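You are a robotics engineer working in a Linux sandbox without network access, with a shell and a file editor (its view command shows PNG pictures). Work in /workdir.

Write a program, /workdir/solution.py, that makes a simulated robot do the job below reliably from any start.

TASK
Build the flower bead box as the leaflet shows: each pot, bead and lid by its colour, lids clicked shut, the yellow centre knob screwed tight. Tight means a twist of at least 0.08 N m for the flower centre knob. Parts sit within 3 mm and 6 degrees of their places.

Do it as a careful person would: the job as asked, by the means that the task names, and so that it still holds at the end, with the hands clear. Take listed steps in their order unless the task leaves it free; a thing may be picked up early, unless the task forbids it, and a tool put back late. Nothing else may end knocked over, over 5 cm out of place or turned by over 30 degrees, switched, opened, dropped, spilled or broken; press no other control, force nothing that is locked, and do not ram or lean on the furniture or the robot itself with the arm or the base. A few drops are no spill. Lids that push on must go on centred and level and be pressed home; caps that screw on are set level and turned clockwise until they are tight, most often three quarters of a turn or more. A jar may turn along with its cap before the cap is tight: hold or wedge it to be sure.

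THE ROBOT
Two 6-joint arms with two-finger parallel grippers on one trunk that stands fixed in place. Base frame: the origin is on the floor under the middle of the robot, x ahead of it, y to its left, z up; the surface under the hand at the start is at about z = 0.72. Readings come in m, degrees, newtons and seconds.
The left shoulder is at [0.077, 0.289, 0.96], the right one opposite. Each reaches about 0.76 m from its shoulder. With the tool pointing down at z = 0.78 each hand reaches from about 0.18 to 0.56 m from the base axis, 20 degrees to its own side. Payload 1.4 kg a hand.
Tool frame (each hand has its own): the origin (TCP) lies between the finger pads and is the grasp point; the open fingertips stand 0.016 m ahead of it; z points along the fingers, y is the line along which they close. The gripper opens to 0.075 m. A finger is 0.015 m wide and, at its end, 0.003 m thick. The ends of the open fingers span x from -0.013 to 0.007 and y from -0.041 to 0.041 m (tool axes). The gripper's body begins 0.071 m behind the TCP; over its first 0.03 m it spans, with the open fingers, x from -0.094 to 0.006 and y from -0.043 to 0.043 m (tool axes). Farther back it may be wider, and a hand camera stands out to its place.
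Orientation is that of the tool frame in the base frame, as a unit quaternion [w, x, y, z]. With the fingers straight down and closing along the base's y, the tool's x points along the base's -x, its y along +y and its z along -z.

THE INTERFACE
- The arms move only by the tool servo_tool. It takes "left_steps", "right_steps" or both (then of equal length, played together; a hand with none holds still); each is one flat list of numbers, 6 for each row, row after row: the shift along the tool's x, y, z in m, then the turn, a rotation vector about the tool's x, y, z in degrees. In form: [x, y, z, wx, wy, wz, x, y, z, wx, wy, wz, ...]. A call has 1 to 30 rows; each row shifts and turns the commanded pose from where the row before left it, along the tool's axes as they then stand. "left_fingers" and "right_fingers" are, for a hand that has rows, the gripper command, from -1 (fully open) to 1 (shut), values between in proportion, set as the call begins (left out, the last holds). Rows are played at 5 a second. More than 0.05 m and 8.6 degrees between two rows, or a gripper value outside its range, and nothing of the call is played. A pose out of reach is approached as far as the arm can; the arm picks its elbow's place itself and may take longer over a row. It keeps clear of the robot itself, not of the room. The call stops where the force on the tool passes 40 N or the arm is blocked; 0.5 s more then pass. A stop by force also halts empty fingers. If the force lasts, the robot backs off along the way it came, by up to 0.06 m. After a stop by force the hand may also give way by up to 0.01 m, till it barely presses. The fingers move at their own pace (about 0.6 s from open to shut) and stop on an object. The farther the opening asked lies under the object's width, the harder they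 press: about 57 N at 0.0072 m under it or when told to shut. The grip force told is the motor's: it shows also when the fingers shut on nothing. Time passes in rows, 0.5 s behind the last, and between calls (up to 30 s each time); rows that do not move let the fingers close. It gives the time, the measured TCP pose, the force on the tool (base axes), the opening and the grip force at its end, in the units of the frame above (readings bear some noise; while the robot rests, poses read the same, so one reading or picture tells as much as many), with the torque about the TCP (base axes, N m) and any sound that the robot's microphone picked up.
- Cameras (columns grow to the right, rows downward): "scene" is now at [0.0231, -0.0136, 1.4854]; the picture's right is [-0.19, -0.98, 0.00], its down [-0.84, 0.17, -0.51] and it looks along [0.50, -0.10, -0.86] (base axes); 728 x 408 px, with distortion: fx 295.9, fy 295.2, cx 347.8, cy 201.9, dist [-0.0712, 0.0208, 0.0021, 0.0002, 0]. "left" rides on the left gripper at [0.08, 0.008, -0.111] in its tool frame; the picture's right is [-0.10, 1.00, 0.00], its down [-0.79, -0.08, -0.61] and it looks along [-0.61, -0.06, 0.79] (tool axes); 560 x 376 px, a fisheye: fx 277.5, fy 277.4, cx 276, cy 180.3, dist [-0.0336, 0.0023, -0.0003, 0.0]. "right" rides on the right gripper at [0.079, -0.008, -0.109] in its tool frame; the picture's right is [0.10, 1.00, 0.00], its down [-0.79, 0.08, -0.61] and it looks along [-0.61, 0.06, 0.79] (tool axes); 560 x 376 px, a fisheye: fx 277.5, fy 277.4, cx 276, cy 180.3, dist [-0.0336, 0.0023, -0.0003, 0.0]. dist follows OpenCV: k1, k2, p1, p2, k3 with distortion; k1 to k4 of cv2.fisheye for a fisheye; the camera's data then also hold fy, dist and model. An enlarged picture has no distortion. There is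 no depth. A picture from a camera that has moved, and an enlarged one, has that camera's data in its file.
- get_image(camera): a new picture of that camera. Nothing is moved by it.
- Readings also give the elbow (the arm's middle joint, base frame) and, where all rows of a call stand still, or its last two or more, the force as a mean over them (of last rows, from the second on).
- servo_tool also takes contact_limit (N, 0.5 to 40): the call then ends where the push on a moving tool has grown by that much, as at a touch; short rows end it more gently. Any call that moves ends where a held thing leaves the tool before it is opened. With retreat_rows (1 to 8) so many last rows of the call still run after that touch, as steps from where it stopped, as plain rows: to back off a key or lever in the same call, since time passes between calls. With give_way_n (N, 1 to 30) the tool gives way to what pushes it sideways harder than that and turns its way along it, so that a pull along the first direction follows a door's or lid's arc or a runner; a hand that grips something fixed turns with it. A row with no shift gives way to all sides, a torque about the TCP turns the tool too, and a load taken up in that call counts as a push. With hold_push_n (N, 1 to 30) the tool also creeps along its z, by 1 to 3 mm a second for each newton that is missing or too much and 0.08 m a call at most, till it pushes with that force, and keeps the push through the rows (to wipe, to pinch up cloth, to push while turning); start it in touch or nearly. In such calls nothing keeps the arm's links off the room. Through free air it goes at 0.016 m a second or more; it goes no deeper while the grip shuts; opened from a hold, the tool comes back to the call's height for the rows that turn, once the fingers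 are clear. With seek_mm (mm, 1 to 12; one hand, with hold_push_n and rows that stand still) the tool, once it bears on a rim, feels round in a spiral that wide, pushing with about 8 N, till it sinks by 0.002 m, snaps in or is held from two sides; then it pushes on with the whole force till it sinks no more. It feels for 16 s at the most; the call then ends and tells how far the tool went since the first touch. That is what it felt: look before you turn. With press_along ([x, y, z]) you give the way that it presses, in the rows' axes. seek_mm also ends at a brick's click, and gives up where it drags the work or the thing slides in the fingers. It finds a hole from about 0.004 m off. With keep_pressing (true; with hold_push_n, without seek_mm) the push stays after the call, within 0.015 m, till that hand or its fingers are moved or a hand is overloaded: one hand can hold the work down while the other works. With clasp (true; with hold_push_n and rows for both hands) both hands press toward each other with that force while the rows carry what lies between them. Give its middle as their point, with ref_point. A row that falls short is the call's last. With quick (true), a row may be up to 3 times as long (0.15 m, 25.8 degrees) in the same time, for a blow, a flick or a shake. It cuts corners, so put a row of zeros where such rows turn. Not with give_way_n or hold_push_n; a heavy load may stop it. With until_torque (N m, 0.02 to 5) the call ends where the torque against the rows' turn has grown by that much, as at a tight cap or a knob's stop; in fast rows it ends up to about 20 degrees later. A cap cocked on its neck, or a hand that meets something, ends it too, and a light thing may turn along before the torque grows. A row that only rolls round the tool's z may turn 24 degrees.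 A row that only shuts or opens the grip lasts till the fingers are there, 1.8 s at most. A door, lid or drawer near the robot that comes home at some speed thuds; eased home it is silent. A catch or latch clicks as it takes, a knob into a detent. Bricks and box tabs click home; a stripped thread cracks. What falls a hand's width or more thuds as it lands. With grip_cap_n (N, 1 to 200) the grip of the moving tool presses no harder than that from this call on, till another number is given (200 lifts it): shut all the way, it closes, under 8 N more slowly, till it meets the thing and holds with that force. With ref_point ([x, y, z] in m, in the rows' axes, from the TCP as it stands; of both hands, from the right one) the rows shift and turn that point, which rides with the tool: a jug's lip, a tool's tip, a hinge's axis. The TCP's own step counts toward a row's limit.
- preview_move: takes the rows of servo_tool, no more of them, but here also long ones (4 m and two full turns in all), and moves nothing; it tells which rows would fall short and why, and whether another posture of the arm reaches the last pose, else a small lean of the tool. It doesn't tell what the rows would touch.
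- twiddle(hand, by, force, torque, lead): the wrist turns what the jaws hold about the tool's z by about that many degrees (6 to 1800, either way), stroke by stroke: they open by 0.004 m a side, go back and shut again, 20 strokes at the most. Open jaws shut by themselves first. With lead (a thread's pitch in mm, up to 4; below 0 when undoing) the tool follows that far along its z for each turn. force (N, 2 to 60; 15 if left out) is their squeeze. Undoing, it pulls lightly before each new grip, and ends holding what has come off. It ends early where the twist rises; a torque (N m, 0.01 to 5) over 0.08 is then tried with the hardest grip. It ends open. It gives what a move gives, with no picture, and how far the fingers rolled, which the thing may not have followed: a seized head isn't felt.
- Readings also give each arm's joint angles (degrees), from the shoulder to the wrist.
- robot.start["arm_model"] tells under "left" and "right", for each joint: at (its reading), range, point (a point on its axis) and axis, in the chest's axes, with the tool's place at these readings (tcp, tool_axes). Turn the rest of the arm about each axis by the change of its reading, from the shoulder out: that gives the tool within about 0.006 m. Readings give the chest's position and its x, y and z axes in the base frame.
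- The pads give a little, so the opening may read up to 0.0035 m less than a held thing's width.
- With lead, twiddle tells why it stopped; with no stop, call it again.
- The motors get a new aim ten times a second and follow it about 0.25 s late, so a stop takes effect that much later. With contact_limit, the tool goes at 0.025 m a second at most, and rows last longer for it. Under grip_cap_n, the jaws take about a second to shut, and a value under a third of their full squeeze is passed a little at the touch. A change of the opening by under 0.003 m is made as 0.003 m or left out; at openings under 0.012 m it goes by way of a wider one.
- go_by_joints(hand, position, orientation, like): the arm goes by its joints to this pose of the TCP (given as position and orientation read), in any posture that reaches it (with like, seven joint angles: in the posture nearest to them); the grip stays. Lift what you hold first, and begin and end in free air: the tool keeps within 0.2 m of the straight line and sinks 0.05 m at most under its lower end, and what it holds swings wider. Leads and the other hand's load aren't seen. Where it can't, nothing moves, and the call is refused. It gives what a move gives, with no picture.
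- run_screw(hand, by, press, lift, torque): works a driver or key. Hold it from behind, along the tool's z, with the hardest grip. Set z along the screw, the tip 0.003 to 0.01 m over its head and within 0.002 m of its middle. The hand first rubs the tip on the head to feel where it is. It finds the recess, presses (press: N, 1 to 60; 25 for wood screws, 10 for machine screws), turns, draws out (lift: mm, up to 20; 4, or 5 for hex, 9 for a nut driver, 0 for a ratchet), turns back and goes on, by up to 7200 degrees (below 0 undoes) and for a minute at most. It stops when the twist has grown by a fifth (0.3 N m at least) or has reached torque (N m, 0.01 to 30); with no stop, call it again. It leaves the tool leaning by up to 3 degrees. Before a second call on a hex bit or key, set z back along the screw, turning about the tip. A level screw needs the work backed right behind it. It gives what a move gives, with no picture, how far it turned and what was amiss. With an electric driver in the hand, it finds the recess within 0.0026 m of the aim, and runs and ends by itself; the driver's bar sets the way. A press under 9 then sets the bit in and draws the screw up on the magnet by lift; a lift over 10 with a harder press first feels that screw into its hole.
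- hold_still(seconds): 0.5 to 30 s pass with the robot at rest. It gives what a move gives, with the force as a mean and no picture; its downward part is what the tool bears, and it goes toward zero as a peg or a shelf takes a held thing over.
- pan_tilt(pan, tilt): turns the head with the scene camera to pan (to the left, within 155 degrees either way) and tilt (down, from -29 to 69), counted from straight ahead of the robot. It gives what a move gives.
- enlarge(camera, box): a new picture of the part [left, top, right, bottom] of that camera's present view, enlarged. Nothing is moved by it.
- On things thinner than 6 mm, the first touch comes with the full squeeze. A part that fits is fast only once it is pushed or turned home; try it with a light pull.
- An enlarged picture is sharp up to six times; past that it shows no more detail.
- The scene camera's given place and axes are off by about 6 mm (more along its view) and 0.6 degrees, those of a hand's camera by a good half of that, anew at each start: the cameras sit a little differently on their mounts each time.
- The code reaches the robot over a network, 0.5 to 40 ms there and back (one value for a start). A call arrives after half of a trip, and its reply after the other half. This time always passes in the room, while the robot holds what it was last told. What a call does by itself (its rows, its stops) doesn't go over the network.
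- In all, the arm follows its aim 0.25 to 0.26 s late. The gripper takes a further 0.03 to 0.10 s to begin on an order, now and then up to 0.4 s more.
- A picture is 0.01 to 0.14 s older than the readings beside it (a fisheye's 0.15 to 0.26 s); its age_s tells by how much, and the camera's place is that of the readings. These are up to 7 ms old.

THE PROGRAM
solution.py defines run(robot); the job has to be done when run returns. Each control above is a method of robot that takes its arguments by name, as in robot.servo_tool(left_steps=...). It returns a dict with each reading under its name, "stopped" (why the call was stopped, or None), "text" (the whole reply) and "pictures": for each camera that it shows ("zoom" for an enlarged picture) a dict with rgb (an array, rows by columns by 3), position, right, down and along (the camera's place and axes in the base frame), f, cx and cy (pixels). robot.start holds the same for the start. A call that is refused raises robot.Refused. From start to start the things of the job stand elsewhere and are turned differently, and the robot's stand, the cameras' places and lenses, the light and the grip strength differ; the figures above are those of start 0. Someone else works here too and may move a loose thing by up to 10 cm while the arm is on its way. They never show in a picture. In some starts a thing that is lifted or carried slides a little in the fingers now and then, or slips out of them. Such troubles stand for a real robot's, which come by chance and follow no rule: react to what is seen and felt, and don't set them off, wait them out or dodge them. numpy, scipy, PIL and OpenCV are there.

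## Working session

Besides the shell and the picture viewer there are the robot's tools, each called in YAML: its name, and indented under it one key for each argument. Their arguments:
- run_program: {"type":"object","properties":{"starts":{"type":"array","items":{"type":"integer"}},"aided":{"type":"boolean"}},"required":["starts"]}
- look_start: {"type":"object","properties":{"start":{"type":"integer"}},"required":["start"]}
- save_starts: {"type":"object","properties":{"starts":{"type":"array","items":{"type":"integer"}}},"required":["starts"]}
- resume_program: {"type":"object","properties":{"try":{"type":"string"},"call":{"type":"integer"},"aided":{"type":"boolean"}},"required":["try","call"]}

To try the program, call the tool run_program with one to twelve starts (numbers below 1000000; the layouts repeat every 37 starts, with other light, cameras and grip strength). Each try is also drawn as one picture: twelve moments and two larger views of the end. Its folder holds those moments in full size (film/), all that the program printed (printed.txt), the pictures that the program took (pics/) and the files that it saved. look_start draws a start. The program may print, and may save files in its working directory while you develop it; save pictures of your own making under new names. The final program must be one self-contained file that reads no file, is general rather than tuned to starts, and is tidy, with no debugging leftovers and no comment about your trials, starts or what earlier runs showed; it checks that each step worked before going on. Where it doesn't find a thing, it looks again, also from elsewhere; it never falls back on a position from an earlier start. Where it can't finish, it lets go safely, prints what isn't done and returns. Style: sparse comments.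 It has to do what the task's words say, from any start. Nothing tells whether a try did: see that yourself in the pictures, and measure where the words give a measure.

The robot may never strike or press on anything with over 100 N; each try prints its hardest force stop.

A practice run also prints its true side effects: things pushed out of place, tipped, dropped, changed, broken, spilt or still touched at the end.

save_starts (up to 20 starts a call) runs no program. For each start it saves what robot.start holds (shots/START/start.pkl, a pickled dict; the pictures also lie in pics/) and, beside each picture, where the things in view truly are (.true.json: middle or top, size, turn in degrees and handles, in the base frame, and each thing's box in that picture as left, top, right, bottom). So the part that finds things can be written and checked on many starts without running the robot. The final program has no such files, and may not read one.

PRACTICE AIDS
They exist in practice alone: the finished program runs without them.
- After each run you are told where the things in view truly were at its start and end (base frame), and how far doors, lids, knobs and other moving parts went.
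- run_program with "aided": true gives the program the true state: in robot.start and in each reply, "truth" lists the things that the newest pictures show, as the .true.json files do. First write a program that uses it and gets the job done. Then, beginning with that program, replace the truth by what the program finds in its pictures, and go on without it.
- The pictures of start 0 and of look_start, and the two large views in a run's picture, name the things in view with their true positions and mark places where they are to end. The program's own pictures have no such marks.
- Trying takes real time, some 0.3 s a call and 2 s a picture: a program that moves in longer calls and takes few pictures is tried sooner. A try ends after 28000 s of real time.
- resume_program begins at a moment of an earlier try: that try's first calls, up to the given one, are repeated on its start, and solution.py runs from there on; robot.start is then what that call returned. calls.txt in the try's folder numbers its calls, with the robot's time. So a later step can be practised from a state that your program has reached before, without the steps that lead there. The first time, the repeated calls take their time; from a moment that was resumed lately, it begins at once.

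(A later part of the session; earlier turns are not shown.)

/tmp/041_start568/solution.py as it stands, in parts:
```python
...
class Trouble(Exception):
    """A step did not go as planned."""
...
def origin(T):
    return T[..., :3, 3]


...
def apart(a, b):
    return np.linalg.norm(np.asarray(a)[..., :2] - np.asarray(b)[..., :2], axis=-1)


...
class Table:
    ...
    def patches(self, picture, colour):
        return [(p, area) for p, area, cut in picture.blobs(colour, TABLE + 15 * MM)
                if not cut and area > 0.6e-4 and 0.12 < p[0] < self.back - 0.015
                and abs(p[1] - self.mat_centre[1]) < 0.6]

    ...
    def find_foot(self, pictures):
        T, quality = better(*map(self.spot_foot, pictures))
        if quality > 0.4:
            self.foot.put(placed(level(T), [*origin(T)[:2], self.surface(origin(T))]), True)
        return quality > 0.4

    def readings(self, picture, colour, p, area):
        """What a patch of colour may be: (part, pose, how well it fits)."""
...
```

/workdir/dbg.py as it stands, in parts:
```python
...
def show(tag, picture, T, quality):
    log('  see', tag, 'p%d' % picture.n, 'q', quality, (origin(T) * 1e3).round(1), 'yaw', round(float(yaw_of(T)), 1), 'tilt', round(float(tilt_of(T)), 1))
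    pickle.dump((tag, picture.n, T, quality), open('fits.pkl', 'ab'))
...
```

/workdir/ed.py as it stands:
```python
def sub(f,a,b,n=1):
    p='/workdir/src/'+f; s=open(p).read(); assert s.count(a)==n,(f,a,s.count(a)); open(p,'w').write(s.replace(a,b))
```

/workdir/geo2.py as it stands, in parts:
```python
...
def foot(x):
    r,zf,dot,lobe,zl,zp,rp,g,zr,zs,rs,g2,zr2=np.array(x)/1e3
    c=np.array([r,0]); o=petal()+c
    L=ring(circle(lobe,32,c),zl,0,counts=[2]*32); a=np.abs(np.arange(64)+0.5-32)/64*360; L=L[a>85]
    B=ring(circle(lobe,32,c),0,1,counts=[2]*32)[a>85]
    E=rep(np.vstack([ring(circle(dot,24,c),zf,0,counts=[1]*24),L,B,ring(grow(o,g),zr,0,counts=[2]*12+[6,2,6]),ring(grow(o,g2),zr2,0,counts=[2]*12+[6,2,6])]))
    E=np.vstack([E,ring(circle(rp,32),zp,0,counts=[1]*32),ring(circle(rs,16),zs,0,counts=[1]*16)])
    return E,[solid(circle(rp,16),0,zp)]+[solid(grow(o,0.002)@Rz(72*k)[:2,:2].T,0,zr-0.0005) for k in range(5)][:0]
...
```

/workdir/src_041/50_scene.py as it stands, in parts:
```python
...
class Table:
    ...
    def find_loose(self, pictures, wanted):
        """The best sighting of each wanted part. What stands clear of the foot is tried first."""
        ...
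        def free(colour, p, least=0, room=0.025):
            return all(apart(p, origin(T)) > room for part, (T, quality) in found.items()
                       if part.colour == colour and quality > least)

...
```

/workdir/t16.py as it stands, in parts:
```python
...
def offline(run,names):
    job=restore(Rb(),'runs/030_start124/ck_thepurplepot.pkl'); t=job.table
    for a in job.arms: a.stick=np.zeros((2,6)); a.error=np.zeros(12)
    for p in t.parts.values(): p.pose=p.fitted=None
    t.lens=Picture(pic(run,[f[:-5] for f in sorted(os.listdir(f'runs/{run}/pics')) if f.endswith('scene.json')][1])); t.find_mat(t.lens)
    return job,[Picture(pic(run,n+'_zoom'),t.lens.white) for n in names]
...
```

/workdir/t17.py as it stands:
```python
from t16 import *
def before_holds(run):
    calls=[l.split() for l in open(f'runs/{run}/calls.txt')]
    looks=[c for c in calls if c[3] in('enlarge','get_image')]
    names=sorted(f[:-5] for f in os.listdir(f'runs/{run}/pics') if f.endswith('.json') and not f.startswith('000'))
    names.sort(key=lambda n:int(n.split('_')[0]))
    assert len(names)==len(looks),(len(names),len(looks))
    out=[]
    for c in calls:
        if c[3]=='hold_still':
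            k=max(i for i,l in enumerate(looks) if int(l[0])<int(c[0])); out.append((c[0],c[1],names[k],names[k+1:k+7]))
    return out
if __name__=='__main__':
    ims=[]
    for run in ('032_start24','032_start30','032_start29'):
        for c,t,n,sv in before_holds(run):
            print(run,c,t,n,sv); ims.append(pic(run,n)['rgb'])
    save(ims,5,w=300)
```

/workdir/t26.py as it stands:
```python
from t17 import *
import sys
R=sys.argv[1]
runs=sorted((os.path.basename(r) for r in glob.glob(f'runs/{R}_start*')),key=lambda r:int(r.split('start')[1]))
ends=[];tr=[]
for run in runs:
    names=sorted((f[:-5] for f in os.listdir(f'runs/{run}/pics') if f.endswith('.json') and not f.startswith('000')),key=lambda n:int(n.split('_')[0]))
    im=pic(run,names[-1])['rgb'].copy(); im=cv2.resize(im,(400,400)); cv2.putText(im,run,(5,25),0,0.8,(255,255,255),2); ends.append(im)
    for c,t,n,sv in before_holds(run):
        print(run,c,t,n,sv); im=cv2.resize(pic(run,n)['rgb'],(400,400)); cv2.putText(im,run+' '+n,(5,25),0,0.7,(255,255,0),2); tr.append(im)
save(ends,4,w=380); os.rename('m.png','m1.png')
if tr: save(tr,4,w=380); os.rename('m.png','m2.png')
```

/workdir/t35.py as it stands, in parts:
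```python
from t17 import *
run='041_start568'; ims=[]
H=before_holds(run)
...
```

```bash
cd /workdir; cat src/50_scene.py
```

```text
# ---------------------------------------------------------------- the table

REST = {"pot": 0.0, "lid": 0.0, "bead": 8.2 * MM, "lying": 9.6 * MM, "knob": 0.0, "foot": 0.0}  # origin's height
RADIUS = {"pot": 35 * MM, "lid": 35 * MM, "bead": 10 * MM, "knob": 28 * MM, "foot": 92 * MM}
REPEAT = {"pot": 360, "lid": 360, "bead": 0.01, "lying": 180, "knob": 36, "foot": 360}  # looks the same after this turn
HOME = {"pot": 0.0, "bead": 11.2 * MM, "lid": 18.2 * MM, "knob": 39.6 * MM, "foot": 0.0}  # above its seat or the table
PERCH = {"pot": 14 * MM, "bead": 20 * MM, "lid": 32 * MM, "knob": 45 * MM}  # about how high it lands on the foot
HIDDEN = 0.235  # nearer than this, the plate may hide a thing from the scene camera
LEVEL = (0.02, 0.02, 0.002, 0.5, 0.5, 10)
ANY_TILT = (0.02, 0.02, 0.02, 20, 20, 20)
TILTS = np.array([turn("z", way) @ turn("y", tilt) @ turn("z", -way) for tilt in range(0, 92, 13)
                  for way in np.linspace(0, 360, 1 + int(27 * np.sin(np.radians(tilt))), endpoint=False)])


def better(*fits):
    return max(fits, key=lambda fit: fit[1])


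class Part:
    def __init__(self, kind, colour):
        self.kind, self.colour, self.shape = kind, colour, SHAPES[kind]
        self.pose = None
        self.surveyed = None  # its place in the scene camera, until it is touched
        self.mark = 0  # changes whenever it may have moved
        self.home = SEATS.get(colour, np.eye(4)) @ shift(z=HOME[kind])  # its place in the foot's frame
        self.fitted = None  # its pose on the foot

    def __str__(self):
        return "%s %s" % (self.colour, self.kind)

    @property
    def stance(self):
        return "lying" if self.kind == "bead" and 50 < tilt_of(self.pose) < 130 else self.kind

    @property
    def leaning(self):
        return self.kind != "bead" and tilt_of(self.pose) > 12

    @property
    def frame(self):
        """The frame that grips are given in: level unless the part leans. A lying bead's x runs along its hole."""
        if self.leaning:
            return self.pose
        return level(self.pose @ turn("y", -90) if self.stance == "lying" else self.pose)

    def put(self, pose, surveyed=False):
        self.pose, self.mark = pose, next(Table.marks)
        self.surveyed = origin(pose)[:2] if surveyed else np.full(2, np.nan)

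    def seek(self, picture, point, reach):
        """Fits the part near a point at any tilt, as when it has fallen on something."""
        shape, best = self.shape, (None, 0.0)
        turns = np.vstack([TILTS @ turn("z", yaw) for yaw in range(0, REPEAT[self.kind], 12)])
        poses = np.vstack([shift(*picture.ground(picture.project(point), MAT + height)) @ turns
                           for height in (0.015, 0.04)]) @ shift(*-shape.corners.mean(0))
        for _, T in picture.match(shape, poses, reach, 1.5 * MM)[:40]:
            T, quality = picture.fit(shape, T, 4 * MM, ANY_TILT)
            whole = len(picture.edges(shape, T)) > 0.45 * len(shape.fixed)
            if quality > best[1] and whole and picture.share(self.colour, apply(T, shape.skin)) > 0.3:
                best = T, quality
        show("sought %s" % self, picture, np.eye(4) if best[0] is None else best[0], best[1])  #D
        return best


class Table:
    """Where the mat and the parts are."""
    marks = itertools.count(1)

    def __init__(self, robot):
        self.robot = robot
        self.foot, self.knob = Part("foot", "pink"), Part("knob", "yellow")
        self.parts = {(k, c): Part(k, c) for k in ("pot", "bead", "lid") for c in COLOURS}
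        self.parts.update({("knob", "yellow"): self.knob, ("foot", "pink"): self.foot})
        self.lens = self.hues = None

    def off_mat(self, p):
        """Distance from the mat's edge, below zero on the mat."""
        p = np.asarray(p)
        return (np.abs((p[..., :2] - self.mat_centre) @ self.mat_axes) - self.mat_half).max(-1)

    def surface(self, p):
        return np.where(self.off_mat(p) < 4 * MM, MAT, TABLE)  # nothing on the table has its middle that near the mat

    def where(self, part):
        return part.pose if part.fitted is None else self.foot.pose @ part.fitted

    def others(self, *excepted):
        return [(p, self.where(p)) for p in self.parts.values() if p not in excepted and self.where(p) is not None]

    def block(self, picture, *excepted):
        for part, T in self.others(*excepted):
            if part.fitted is None or self.foot not in excepted:
                picture.blockers += [b @ inv(T) for b in part.shape.solids or part.shape.bodies]
        return picture

    def assembly(self):
        """The foot with what is fitted on it, as one shape."""
        shape = Shape([self.foot.shape.fixed])
        shape.solids = list(self.foot.shape.solids)
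        for part in self.parts.values():
            if part.fitted is not None and part.kind != "bead":
                shape.solids += [b @ inv(part.fitted) for b in part.shape.bodies]
                if part.kind != "knob":
                    shape.fixed = np.vstack([shape.fixed, moved(part.shape.fixed, part.fitted)])
        return shape

    def find_mat(self, picture):
        xs, ys = np.arange(0.2, 0.95, 0.002), np.arange(-0.8, 0.8, 0.002)
        grid = np.stack(np.broadcast_arrays(xs[:, None], ys, MAT), -1)
        uv = picture.project(grid)
        green = picture.sample(picture.mask("mat") * np.float32(1), uv)[..., 0] * picture.inside(uv) > 0.5
        green = cv2.morphologyEx(green.astype(np.uint8), cv2.MORPH_OPEN, np.ones((3, 21), np.uint8))
        outline = max(cv2.findContours(green, cv2.RETR_EXTERNAL, cv2.CHAIN_APPROX_NONE)[0], key=cv2.contourArea)
        corners = cv2.boxPoints(cv2.minAreaRect(outline))[:, ::-1] * 0.002 + [xs[0], ys[0]]
        sides = sorted([corners[1] - corners[0], corners[2] - corners[1]], key=np.linalg.norm)
        self.mat_centre, self.mat_axes = corners.mean(0), unit(np.array(sides)).T
        self.mat_half = np.linalg.norm(sides, axis=1) / 2 + MM
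        self.front, self.back = self.mat_centre[0] + np.array([-1, 1]) * self.mat_half[0]
        saturation = np.median(picture.hsv[picture.mask("mat") > 0, 1])
        self.hues = dict(HUES, teal=(*HUES["teal"][:2], saturation + 0.13))  # teal has the mat's hue

    def zoom(self, points):
        uv = self.lens.project(points)
        box = [int(v) for v in (*np.maximum(uv.min(0), 0), *np.minimum(uv.max(0), self.lens.size - 1))]
        data = self.robot.enlarge(camera="scene", box=box)["pictures"]["zoom"]
        picture = Picture(data, self.lens.white, self.hues)
        keep_picture(None, data, picture)  #D
        return picture

    def overview(self):
        """Enlarged scene pictures that cover the work area."""
        if self.lens is None:
            self.robot.pan_tilt(pan=0, tilt=60)
            self.lens = Picture(self.robot.get_image(camera="scene")["pictures"]["scene"])
            self.find_mat(self.lens)
        rows = ((0.19, self.front + 0.08), (self.front - 0.03, self.back - 0.03))
        return [self.zoom([(x, self.mat_centre[1] + y + dy, MAT) for x in xs for dy in (-0.22, 0.22)])
                for xs in rows for y in (-0.31, 0, 0.31)]

    def patches(self, picture, colour):
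        return [(p, area) for p, area, cut in picture.blobs(colour, TABLE + 15 * MM)
                if not cut and area > 0.6e-4 and 0.12 < p[0] < self.back - 0.015
                and abs(p[1] - self.mat_centre[1]) < 0.6]

    def spot_foot(self, picture):
        """Finds the ring of five colours, then the foot's edges; gives the pose and how well it fits."""
        seats = np.array([complex(*origin(T)[:2]) for T in SEATS.values()])
        dots = [np.array([complex(*p[:2]) for p, _ in self.patches(picture, c)] + [9]) for c in COLOURS]
        best = 0.09, None, None
        for i, j in itertools.combinations(range(5), 2):
            for a, b in itertools.product(dots[i][:-1], dots[j][:-1]):
                way = np.exp(1j * np.angle((b - a) / (seats[j] - seats[i])))
                middle = (a + b - way * (seats[i] + seats[j])) / 2
                wanted = middle + way * seats
                nearest = np.array([d[np.abs(d - w).argmin()] for d, w in zip(dots, wanted)])
                misses = np.minimum(np.abs(nearest - wanted), 0.03)
                if misses.sum() < best[0]:
                    T = shift(middle.real, middle.imag, self.surface((middle.real, middle.imag)))
                    T = T @ turn("z", np.angle(way, deg=True))
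                    best = misses.sum(), T, np.where(misses < 0.03, nearest, np.nan)
        _, T, found = best
        if T is None:
            return None, 0.0
        if picture.eye[2] > 1.2:
            return picture.locate(self.assembly(), T, 0.025, 0, range(-12, 13, 3), slack=LEVEL)
        seen = np.isfinite(found)
        points = origin(np.array(list(SEATS.values())))[seen]
        uv = picture.project(lift(np.c_[found.real, found.imag][seen], TABLE + 15 * MM))

        def pose(x):
            return shift(*x[:3] * MM) @ T @ spin(x[3:])

        def misfit(x):
            miss = (picture.project(apply(pose(x), points)) - uv) * picture.scale(origin(T)) / MM
            return np.r_[miss.ravel(), x / [30, 30, 15, 3, 3, 10]]

        T = pose(least_squares(misfit, np.zeros(6), loss="soft_l1").x)
        return picture.locate(self.assembly(), T, 6 * MM, 0.04, (-2, 0, 2), 2.5)

    def find_foot(self, pictures):
        T, quality = better(*map(self.spot_foot, pictures))
        if quality > 0.4:
            self.foot.put(placed(level(T), [*origin(T)[:2], self.surface(origin(T))]), True)
            log("  foot at", origin(T), yaw_of(T), quality)  #D
        return quality > 0.4

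    def readings(self, picture, colour, p, area):
        """What a patch of colour may be: (part, pose, how well it fits)."""
        for kind in ["knob"] if colour == "yellow" else ["bead"] if area < 7e-4 else ["pot", "lid"]:
            part, floor = self.parts[kind, colour], self.surface(p)
            middle = picture.ground(picture.project(p), floor + (12 if kind == "pot" else 8) * MM)
            T, quality = shift(*middle[:2], floor + REST[kind]), 0.0
            if kind == "bead":
                light = picture.sample(picture.hsv, picture.project(apply(T, part.shape.skin)))[:, 2].max()
                quality = min(area / 2.8e-4, 2.8e-4 / area) * min(light / 0.4, 1)
            elif area > 10e-4 and part.fitted is None:
                yaws = range(0, 36 if kind == "knob" else 360, 9)
                T, quality = picture.locate(part.shape, T, 12 * MM, 0, yaws, slack=LEVEL)
                show(str(part), picture, T, quality)  #D
            if quality > 0.45 and part.fitted is None:
                yield part, T, quality
            if quality > 0.9:
                break

    def find_loose(self, pictures, wanted):
        """The best sighting of each wanted part. What stands clear of the foot is tried first."""
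        patches = [(picture, colour, p, area) for picture in pictures for colour in COLOURS + ("yellow",)
                   for p, area in self.patches(picture, colour)
                   if apart(p, picture.eye) < 1.3 * (picture.eye[2] - TABLE)]
        readings = [reading for patch in patches if apart(patch[2], origin(self.foot.pose)) > 0.08
                    for reading in self.readings(*patch)]
        found = {part: (T, 1.0) for part, T in self.others() if part.fitted is not None}

        def free(colour, p, least=0, room=0.025):
            return all(apart(p, origin(T)) > room for part, (T, quality) in found.items()
                       if part.colour == colour and quality > least)

        for part, T, quality in sorted(readings, key=lambda item: -item[2] - 0.15 * (item[0].kind == "pot")):
            if free(part.colour, origin(T)):  # a lid's outline fits a pot's rim as well, hence the pot's lead
                found.setdefault(part, (T, quality))
        for part in wanted:
            if part.kind != "bead" and found.get(part, (None, 0))[1] < 0.65:
                fits = [part.seek(picture, p, 25 * MM) for picture, colour, p, area in patches
                        if colour == part.colour and area > 5e-4 and free(colour, p, 0.65)]
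                fits = [fit for fit in fits if fit[1] > 0.8 and free(part.colour, origin(fit[0]), 0.65, 0.03)]
                found.update({part: better(*fits)} if fits else {})
        return {part: found[part][0] for part in wanted if part in found}

    def loose(self):
        return [part for part in self.parts.values() if part.fitted is None and part is not self.foot]
```

```bash
cd /workdir; python3 build.py >/dev/null 2>&1; cmp solution.py final_041.py; cp final_041.py solution.py; cat build.py; cat > t27.py <<'E'
from t16 import *
job,P=offline('041_start568',[str(n) for n in range(139,145)]); t=job.table
print(t.front,t.back,t.mat_centre)
t.find_foot(P); print(origin(t.foot.pose))
for i,pc in enumerate(P):
    for p,a in t.patches(pc,'blue'):
        print(i,np.round(p,3),round(a*1e4,2),[(str(x[0]),round(float(x[2]),2)) for x in t.readings(pc,'blue',p,a)] if a<7e-4 else '')
E
timeout 100 python3 t27.py; grep -n "def sight" -A45 src/70_job.py | head -120
```

```text
solution.py final_041.py differ: byte 18772, line 444
import glob,sys
src='\n\n'.join(open(f).read() for f in sorted(glob.glob('/workdir/src/*.py')))
if len(sys.argv)>1 and sys.argv[1]=='final':
    src=''.join(l for l in src.splitlines(True) if not l.rstrip().endswith('#D'))
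else:
    src+='\n\n'+open('/workdir/dbg.py').read()+(open(sys.argv[1]).read() if len(sys.argv)>1 else '')
open('/workdir/solution.py','w').write(src); compile(src,'s','exec'); print(len(src.splitlines()),'lines')
0.4590000202655792 0.807000006198883 [ 0.633 -0.09 ]
[ 0.5752 -0.0909  0.726 ]
0 [ 0.191 -0.535  0.735] 3.3 [('blue bead', 0.85)]
1 [0.404 0.061 0.735] 2.25 [('blue bead', 0.8)]
2 [0.403 0.061 0.735] 2.27 [('blue bead', 0.81)]
3 [ 0.592 -0.33   0.735] 18.81 
4 [ 0.527 -0.056  0.735] 3.13 [('blue bead', 0.9)]
4 [0.598 0.063 0.735] 21.42 
5 [0.598 0.063 0.735] 21.51 
85:    def sight(self, arm, part, near=False):
86-        """Measures a loose part with the hand camera."""
87-        reach = 5 * MM if near else 18 * MM
88-        picture = self.table.block(arm.look(origin(part.pose), RADIUS[part.kind] + reach), part)
89-        T, quality = self.find(picture, part, part.pose, reach, 0.015 if near else 0.04)
90-        if quality < 0.75 and part.kind in ("pot", "lid", "knob") and not near:
91-            otherwise = part.seek(picture, origin(part.pose), 35 * MM)
92-            T, quality = better((T, quality), (otherwise[0], otherwise[1] - 0.1))
93-        show(str(part), picture, T, quality)  #D
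94-        plain = quality > 0.8 and part.kind != "bead"  # glare may wash out a flat part's colour
95-        if quality < 0.62 or not plain and picture.share(part.colour, apply(T, part.shape.skin)) < 0.3:
96-            if part is not self.foot:
97-                part.pose = None
98-            raise Trouble("the %s is not where it was" % part)
99-        if apart(origin(T), origin(part.pose)) > 14 * MM:
100-            part.put(T)
101-        part.pose, height = T, float(self.table.surface(origin(T) if np.isnan(part.surveyed[0]) else part.surveyed))
102-        if part.kind == "bead":
103-            part.pose = picture.slide(T, height + REST[part.stance], 1.2 * MM)
104-            log("  slid", origin(part.pose) * 1e3)  #D
105-        elif not near and abs(T[2, 3] - height) < 6 * MM and tilt_of(T) < 5:
106-            part.pose = arm.learn([arm.sighting(T)], height, part.mark, part.surveyed, SPREAD[part.kind])
107-
108-    def check_grip(self, arm, picture=None, weight=1.0):
109-        """Measures how the part sits in the fingers. Unless it has slid, its distance and turn are averaged."""
110-        part, guess = arm.load, arm.pose @ arm.held
111-        if arm.gap < arm.width / 2:
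112-            raise Trouble("the %s has left the fingers" % part)
113-        picture = picture or arm.look(origin(guess), RADIUS[part.kind] + 6 * MM)
114-        T, quality = self.find(picture, part, guess, 4 * MM, 0.012, 0.5 if part.kind == "bead" else 0.8)
115-        show("held %s" % part, picture, T, quality)  #D
116-        if quality < 0.5:
117-            raise Trouble("the %s is not seen in the fingers" % part)
118-        ray, step, turned = unit(origin(T) - picture.eye), origin(T) - origin(guess), rotvec(T @ inv(guess))
119-        steady = np.linalg.norm(np.cross(ray, step)) < 0.9 * MM and abs(ray @ step) < 4.5 * MM
120-        arm.trust = arm.trust * steady + weight
121-        back = 1 - weight / arm.trust
122-        log("  in hand moved along", ray @ step * 1e3, "across", np.linalg.norm(np.cross(ray, step)) * 1e3, turned.round(1), "trust", arm.trust, "gap", arm.gap * 1e3)  #D
123-        T = placed(spin(-back * turned * (np.linalg.norm(turned) < 4)) @ T, origin(T) - back * ray * (ray @ step))
124-        arm.held = inv(arm.pose) @ T
125-        if arm.stance != "lying" and abs((arm.grip @ arm.held)[2, 2]) < np.cos(np.radians(22)):
126-            raise Trouble("the %s has turned in the fingers" % part)
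127-
128-    def gauge(self, arm, near=None, weight=1.0):
129-        """Measures the foot, and the part held over it, in one picture."""
130-        near = origin(arm.pose) if near is None else near
```

```bash
cd /workdir; mv runs/041_start568 /tmp/; timeout 100 python3 t26.py 041; mv /tmp/041_start568 runs/
```

```text
041_start556 143 222.0 167_zoom ['174_zoom', '175_zoom', '176_zoom', '177_zoom', '178_zoom', '179_zoom']
041_start562 138 201.5 162_zoom ['165_zoom', '166_zoom', '167_zoom', '168_zoom', '169_zoom', '170_zoom']
041_start565 70 99.2 082_zoom ['090_zoom', '091_zoom', '092_zoom', '093_zoom', '094_zoom', '095_zoom']
041_start571 169 264.5 196_zoom ['203_zoom', '204_zoom', '205_zoom', '206_zoom', '207_zoom', '208_zoom']
041_start580 37 45.9 043_zoom ['045_zoom', '046_zoom', '047_zoom', '048_zoom', '049_zoom', '050_zoom']
041_start587 37 47.7 042_zoom ['044_zoom', '045_zoom', '046_zoom', '047_zoom', '048_zoom', '049_zoom']
```

```bash
cd /workdir; grep -n "find_loose\|self.sight(\|def survey\|def attempt\|Trouble as\|surveyed" src/*.py; sed -n 1,84p src/70_job.py; tail -60 src/80_steps.py; head -20 runs/041_start568/printed.txt
```

```text
src/40_arm.py:152:    def learn(self, sightings, height, mark, surveyed, spread):
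src/40_arm.py:154:        self.sightings += [(*sighting, height, mark, surveyed, spread) for sighting in sightings]
src/40_arm.py:155:        q, X, height, marks, surveyed, spread = (np.array(column) for column in zip(*self.sightings))
src/40_arm.py:166:            anchor = np.nan_to_num(same @ xy - surveyed) / (3 * MM) * np.sqrt(same.diagonal())[:, None]
src/50_scene.py:23:        self.surveyed = None  # its place in the scene camera, until it is touched
src/50_scene.py:46:    def put(self, pose, surveyed=False):
src/50_scene.py:48:        self.surveyed = origin(pose)[:2] if surveyed else np.full(2, np.nan)
src/50_scene.py:205:    def find_loose(self, pictures, wanted):
src/70_job.py:28:    def survey(self):
src/70_job.py:33:        found = self.table.find_loose(pictures, self.table.loose())
src/70_job.py:47:        for part, T in self.table.find_loose([picture], [p for p in self.table.loose() if p.pose is None]).items():
src/70_job.py:73:        arm.learn(seen, self.foot.pose[2, 3], self.foot.mark, self.foot.surveyed, SPREAD["foot"])
src/70_job.py:101:        part.pose, height = T, float(self.table.surface(origin(T) if np.isnan(part.surveyed[0]) else part.surveyed))
src/70_job.py:106:            part.pose = arm.learn([arm.sighting(T)], height, part.mark, part.surveyed, SPREAD[part.kind])
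src/70_job.py:165:        self.sight(arm, part)
src/70_job.py:175:        self.sight(arm, part, True)
src/80_steps.py:302:            except Trouble as trouble:
# ---------------------------------------------------------------- looking and handling

SQUEEZE = {"pot": 25, "lid": 200, "bead": 20, "knob": 20, "foot": 45}
SPREAD = {"foot": 1.0, "pot": 2.0, "lid": 3.0, "knob": 3.0}  # how roughly a sighting calibrates
YAWS = {"bead": (0,), "knob": range(0, 36, 6)}
BEAD_POSES = [np.eye(4)] + [turn("z", a) @ turn("y", b)
                            for b in (30, 60, 90) for a in range(0, 360 if b < 90 else 180, 12)]


class Worker:
    def __init__(self, robot):
        self.robot = robot
        self.arms = [Arm(robot, "left"), Arm(robot, "right")]
        self.table = Table(robot)
        self.plan = Planner(self.table, self.arms)
        self.foot = self.table.foot

    def park(self, arm):
        spot = tool((0.26, 0.49 * arm.side, 0.97), 43 * arm.side)
        if np.linalg.norm(origin(arm.pose) - origin(spot)) > 0.04:
            arm.travel(spot, 0.86)

    def use(self, arm):
        for other in self.arms:
            if other is not arm:
                self.park(other)

    def survey(self):
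        self.use(None)
        pictures = self.table.overview()
        if not self.table.find_foot(pictures):
            raise Trouble("the foot is not in view")
        found = self.table.find_loose(pictures, self.table.loose())
        for part, T in self.table.others(self.foot):
            if part.fitted is None and T[0, 3] > HIDDEN and apart(origin(T), origin(self.foot.pose)) > 0.085:
                part.pose = None
        for part, T in found.items():
            part.put(T, True)

    def scan(self, x, y):
        """Looks for missing parts with a hand camera, as where the plate hides the table."""
        arm = self.arms[int(y < 0)]
        self.use(arm)
        arm.travel(tool((x, y, 0.905), 0, -25 if x < 0.35 else 10), 0.86, gap=OPEN)
        picture = arm.look()
        arm.white = picture.white = picture.grey() if x < 0.35 else arm.white
        for part, T in self.table.find_loose([picture], [p for p in self.table.loose() if p.pose is None]).items():
            part.put(T)

    def search(self, part):
        for x, y in itertools.product((0.29, 0.46), (0.13, -0.13, 0.36, -0.36)):
            if part.pose is None:
                self.scan(x, y)
        if part.pose is None:
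            raise Trouble("the %s is not to be found" % part)

    def calibrate(self, arm, ways):
        """Views the foot from several sides. The views count only if it stood still meanwhile."""
        self.use(arm)
        before, seen = self.foot.pose, []
        for view in self.plan.views(arm, origin(before), ways):
            arm.travel(view, 0.835, gap=OPEN)
            picture = self.table.block(arm.look(origin(before), 0.125), self.foot)
            T, quality = self.table.spot_foot(picture)
            show("calibration", picture, np.eye(4) if T is None else T, quality)  #D
            if quality > 0.7:
                seen.append(arm.sighting(T))
        self.survey()
        if apart(origin(before), origin(self.foot.pose)) > 4 * MM or abs(yaw_of(inv(before) @ self.foot.pose)) > 3:
            raise Trouble("the foot has moved")
        if len(seen) < 2:
            raise Trouble("the %s hand does not see the foot" % arm.hand)
        arm.learn(seen, self.foot.pose[2, 3], self.foot.mark, self.foot.surveyed, SPREAD["foot"])

    def find(self, picture, part, guess, reach, depth, sure=0.8):
        """Fits a part near a guess, first as it is expected to stand, then otherwise."""
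        shape = self.table.assembly() if part is self.foot else part.shape
        best = picture.locate(shape, guess, reach, depth, YAWS.get(part.kind, (-4, 0, 4)), slack=ANY_TILT)
        if best[1] < sure and part.kind == "bead":
            return better(best, picture.locate(shape, guess, reach, 0.04, slack=ANY_TILT, poses=BEAD_POSES))
        if best[1] < min(sure, 0.72):
            return better(best, picture.locate(shape, guess, max(reach, 10 * MM), 0.04, (-9, 0, 9), 9, ANY_TILT))
        return best

            if self.stroke(arm, yaw, last, 10 if low else 100, push, idle) and low:
                arm.ease(52 * MM)
                arm.move(raised(arm.pose, 0.03), 0.01)
                self.tight = self.inspect(arm, knob)
                if self.tight:
                    return
                raise Trouble("the knob does not sit in its place")
        raise Trouble("the knob does not get tight")

    def undone(self):
        """What is left of the job, in the leaflet's order."""
        parts = [self.table.parts[kind, colour] for kind in ("pot", "bead", "lid") for colour in COLOURS]
        bare = all(part.fitted is None for part in parts)
        astray = self.site is None or bare and apart(origin(self.foot.pose), origin(self.site)) > 0.03
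        return ([("finding the parts", self.prepare)] * (not all(arm.sightings for arm in self.arms))
                + [("the foot", self.place_foot)] * bool(astray)
                + [("the %s" % part, functools.partial(self.fit, part)) for part in parts if part.fitted is None]
                + [("the knob", self.screw_knob)] * (not self.tight))

    def build(self):
        failures, upset = collections.Counter(), False
        while self.undone():
            name, step = self.undone()[0]
            log("STEP", name, "real", round(time.time() - T0), "cpu", round(time.process_time()))  #D
            try:
                self.plan.whim = 1.5 * max(failures[name] - 1, 0)
                if upset:
                    self.recover()
                else:
                    step()
                    checkpoint(self, name.replace(" ", ""))  #D
                upset = False
            except Trouble as trouble:
                print("Trouble with %s: %s" % (name, trouble))
                log("TROUBLE", trouble)  #D
                failures[name] += 1
                upset = True
                if failures[name] > 7:
                    raise

    def let_go(self):
        """Leaves nothing in the hands and draws them back."""
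        for arm in self.arms:
            for action in (arm.regain, lambda: arm.load and self.put_away(arm),
                           lambda: arm.set_gap(arm.gap + 12 * MM), lambda: self.park(arm)):
                try:
                    action()
                except (Trouble, self.robot.Refused):
                    pass


def run(robot):
    job = Job(robot)
    try:
        job.build()
        print("The box is built.")
    except (Trouble, robot.Refused) as trouble:
        print("Stopped: %s. Not done: %s." % (trouble, ", ".join(name for name, _ in job.undone())))
    finally:
        job.let_go()
Trouble with the foot: the blue bead is not where it was
Trouble with the foot: the blue bead is not where it was
Trouble with the foot: the blue bead is not where it was
Trouble with the foot: the blue bead is not where it was
Trouble with the foot: the blue bead is not where it was
Trouble with the foot: the blue bead is not where it was
Trouble with the foot: the blue bead is not where it was
Trouble with the foot: the blue bead is not where it was
Stopped: the blue bead is not where it was. Not done: the foot, the red pot, the purple pot, the blue pot, the teal pot, the orange pot, the red bead, the purple bead, the blue bead, the teal bead, the orange bead, the red lid, the purple lid, the blue lid, the teal lid, the orange lid, the knob.
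```

View /workdir/m1.png

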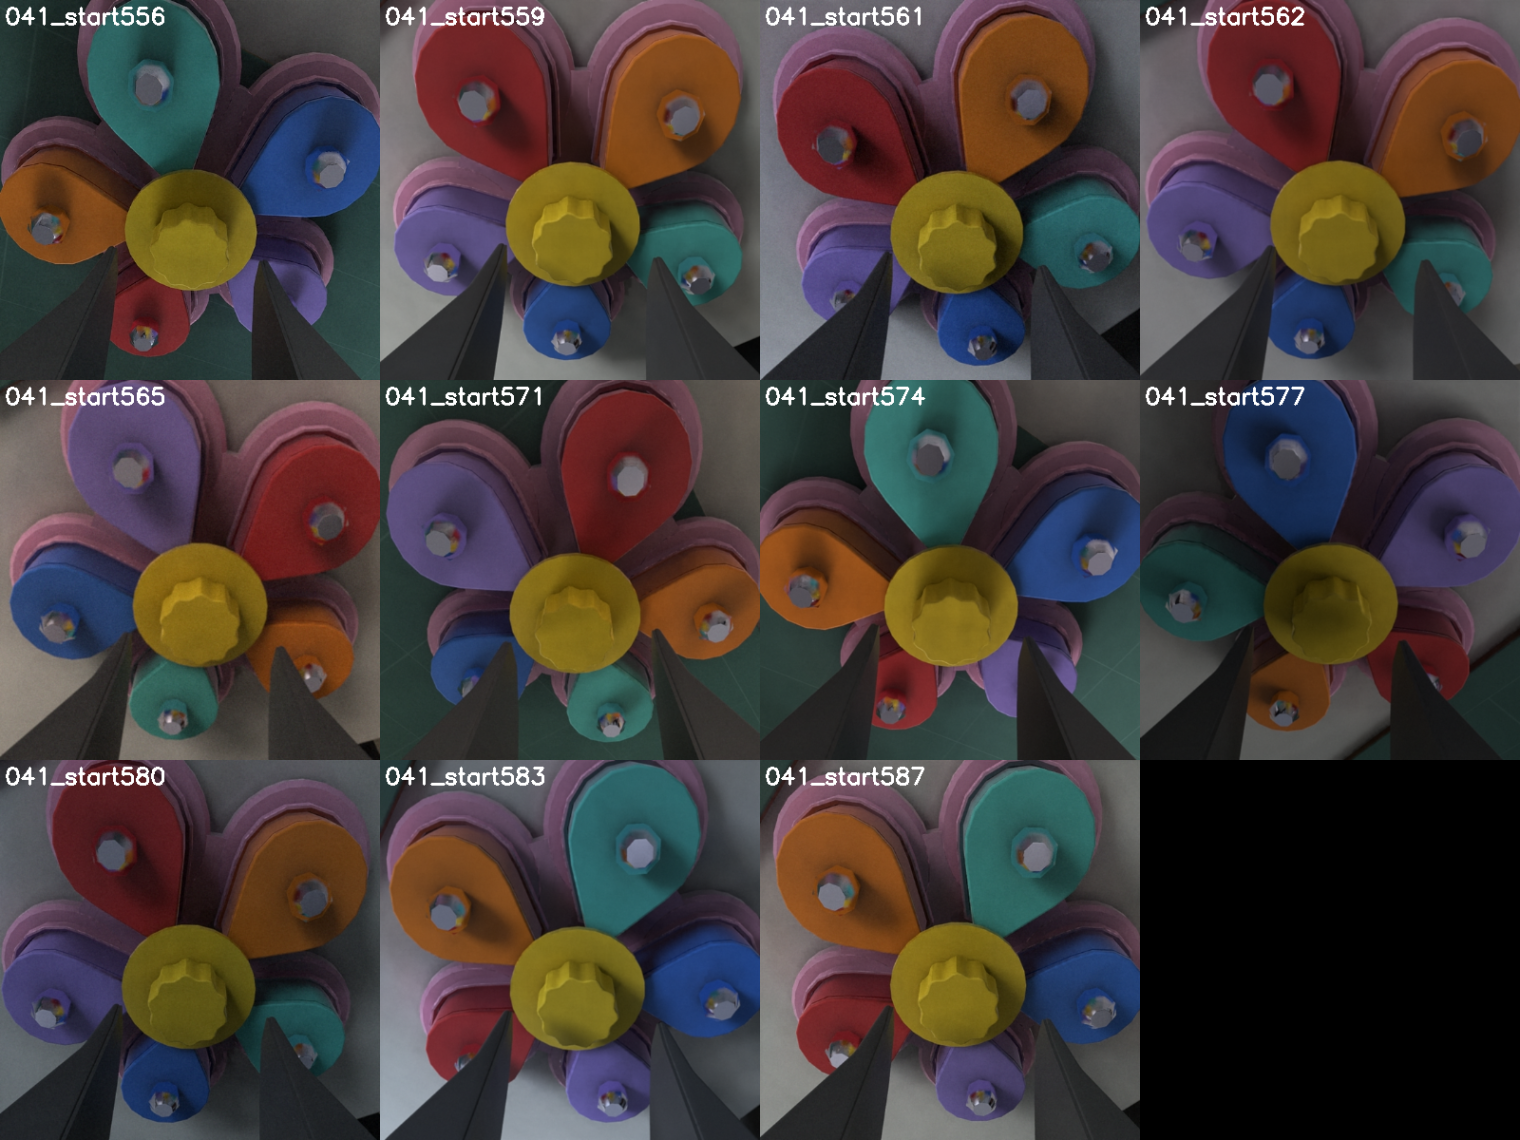

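```bash
cd /workdir; cp -r src src_041_bak 2>/dev/null; python3 - <<'E'
from ed import sub
sub('50_scene.py','''        self.fitted = None  # its pose on the foot
''','''        self.fitted = None  # its pose on the foot
        self.missed = []  # where the hand camera has looked for it in vain
''')
sub('50_scene.py','''    def seek(self, picture, point, reach):''','''    def doubt(self, pose):
        return 0.3 * sum(apart(origin(pose), spot) < 0.02 for spot in self.missed)

    def seek(self, picture, point, reach):''')
sub('50_scene.py','''        for part, T, quality in sorted(readings, key=lambda item: -item[2] - 0.15 * (item[0].kind == "pot")):
            if free(part.colour, origin(T)):  # a lid's outline fits a pot's rim as well, hence the pot's lead
''','''        def rank(reading):
            part, T, quality = reading
            if part.kind == "bead":  # any small patch of its colour passes for a bead
                return part.doubt(T) - quality
            return -quality - 0.15 * (part.kind == "pot")  # a lid's outline fits a pot's rim as well

        for part, T, quality in sorted(readings, key=rank):
            if free(part.colour, origin(T)):
''')
sub('70_job.py','''            if part is not self.foot:
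                part.pose = None
            raise Trouble("the %s is not where it was" % part)''','''            if part is not self.foot:
                part.missed.append(origin(part.pose))
                part.pose = None
            raise Trouble("the %s is not where it was" % part)''')
E
python3 build.py final; cp solution.py final_042.py; diff final_041.py final_042.py; python3 -m pyflakes solution.py 2>&1 | head; head -20 lib.py; grep -n "def restore" -A25 dbg.py
cat > t28.py <<'E'
from t16 import *
job,P=offline('041_start568',[str(n) for n in range(139,145)]); t=job.table
for p in t.parts.values(): p.missed=[]
t.find_foot(P); b=t.parts['bead','blue']
T=t.find_loose(P,[b])[b]; print(origin(T)); b.missed.append(origin(T))
T=t.find_loose(P,[b])[b]; print(origin(T))
E
timeout 100 python3 t28.py; cp final_042.py solution.py
```

```text
1798 lines
811a812
>         self.missed = []  # where the hand camera has looked for it in vain
834a836,838
>     def doubt(self, pose):
>         return 0.3 * sum(apart(origin(pose), spot) < 0.02 for spot in self.missed)
> 
999,1000c1003,1010
<         for part, T, quality in sorted(readings, key=lambda item: -item[2] - 0.15 * (item[0].kind == "pot")):
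<             if free(part.colour, origin(T)):  # a lid's outline fits a pot's rim as well, hence the pot's lead
---
>         def rank(reading):
>             part, T, quality = reading
>             if part.kind == "bead":  # any small patch of its colour passes for a bead
>                 return part.doubt(T) - quality
>             return -quality - 0.15 * (part.kind == "pot")  # a lid's outline fits a pot's rim as well
> 
>         for part, T, quality in sorted(readings, key=rank):
>             if free(part.colour, origin(T)):
1277a1288
>                 part.missed.append(origin(part.pose))
python3.13: No module named pyflakes
import glob,pickle,sys,time,os
from PIL import Image
import numpy as np
np.set_printoptions(precision=4,suppress=True,linewidth=200)
for _f in sorted(glob.glob('/workdir/src/*.py')): exec(compile(open(_f).read(),_f,'exec'))
def log(*a): print(*a)
def draw(C,shape,T,s=2,im=None,col=(255,255,0)):
    if im is None: im=cv2.resize(C.rgb,None,fx=s,fy=s,interpolation=cv2.INTER_CUBIC)
    for u in C.project(apply(T,C.edges(shape,T)[:,:3])): cv2.circle(im,(int((u[0]+0.5)*s*4-2),int((u[1]+0.5)*s*4-2)),4,col,-1,cv2.LINE_AA,2)
    return im
def save(ims,cols=None,out='/workdir/m.png',w=None):
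    if w: ims=[cv2.resize(i,(w,int(w*i.shape[0]/i.shape[1])),interpolation=cv2.INTER_AREA) for i in ims]
    cols=cols or len(ims); h=max(i.shape[0] for i in ims); w=max(i.shape[1] for i in ims)
    W=np.zeros((h*((len(ims)+cols-1)//cols),w*cols,3),np.uint8)
    for k,i in enumerate(ims): W[k//cols*h:k//cols*h+i.shape[0],k%cols*w:k%cols*w+i.shape[1]]=i
    Image.fromarray(W).save(out)
def shapefit(make,x0,free,pics,Ts,slack=(0.02,0.02,0.02,10,10,10),rounds=6,reach=1.5e-3):
    """alternates pose fits and a joint linearised step on shape parameters (edge counts may vary)"""
    x=np.array(x0,float); Ts=list(Ts); T0=list(Ts)
    for it in range(rounds):
40:def restore(robot, path):
41-    d = pickle.load(open(path, 'rb')); robot.start = d['start']; robot.n = d['n']; job = Job(robot); vars(job).update(d['job']); vars(job.table).update(d['table'])
42-    job.table.lens = Picture.__new__(Picture); vars(job.table.lens).update(d['lens']); Table.marks = itertools.count(d['mark'])
43-    for a, v in zip(job.arms, d['arms']): vars(a).update(v)
44-    for k, v in d['parts'].items(): vars(job.table.parts[k]).update(v)
45-    for a, k in zip(job.arms, d.get('loads', [None] * 2)): a.load = k and job.table.parts[k]
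46-    job.plan.site = d.get('site'); job.clicked = {job.table.parts['lid', c] for c in d.get('clicked', [])}
47-    return job
[ 0.1922 -0.5395  0.7282]
[0.407  0.0616 0.7282]
```

```bash
cd /workdir; ls runs | sed 's/.*start//' | sort -nu | tr '\n' ' '; cmp solution.py final_042.py && grep -c "#D\|log(\|show(" solution.py
```

```text
0 1 2 3 4 5 6 7 8 9 10 11 12 15 16 18 20 21 22 23 24 25 26 27 28 29 30 31 32 33 34 35 36 38 39 42 45 46 50 51 52 53 54 55 56 57 58 60 62 63 64 65 66 68 75 77 80 81 83 84 85 92 111 113 116 120 122 123 124 125 126 128 129 130 207 213 224 231 240 252 263 296 297 298 299 300 301 302 303 304 306 307 308 309 310 311 312 400 403 406 409 412 415 418 421 424 427 430 433 518 521 524 527 530 533 536 539 542 545 549 552 556 559 561 562 565 568 571 574 577 580 583 587 2
```

```bash
cd /workdir; grep -n "#D\|log(\|show(" solution.py
```

```text
417:        for sigma in np.geomspace(first, 1, int(np.log(first) / 0.45) + 2):
746:        beyond = 0.14 * np.log(np.expm1(np.maximum(np.abs(change), 0.03) / RESPONSE / 0.14))
```

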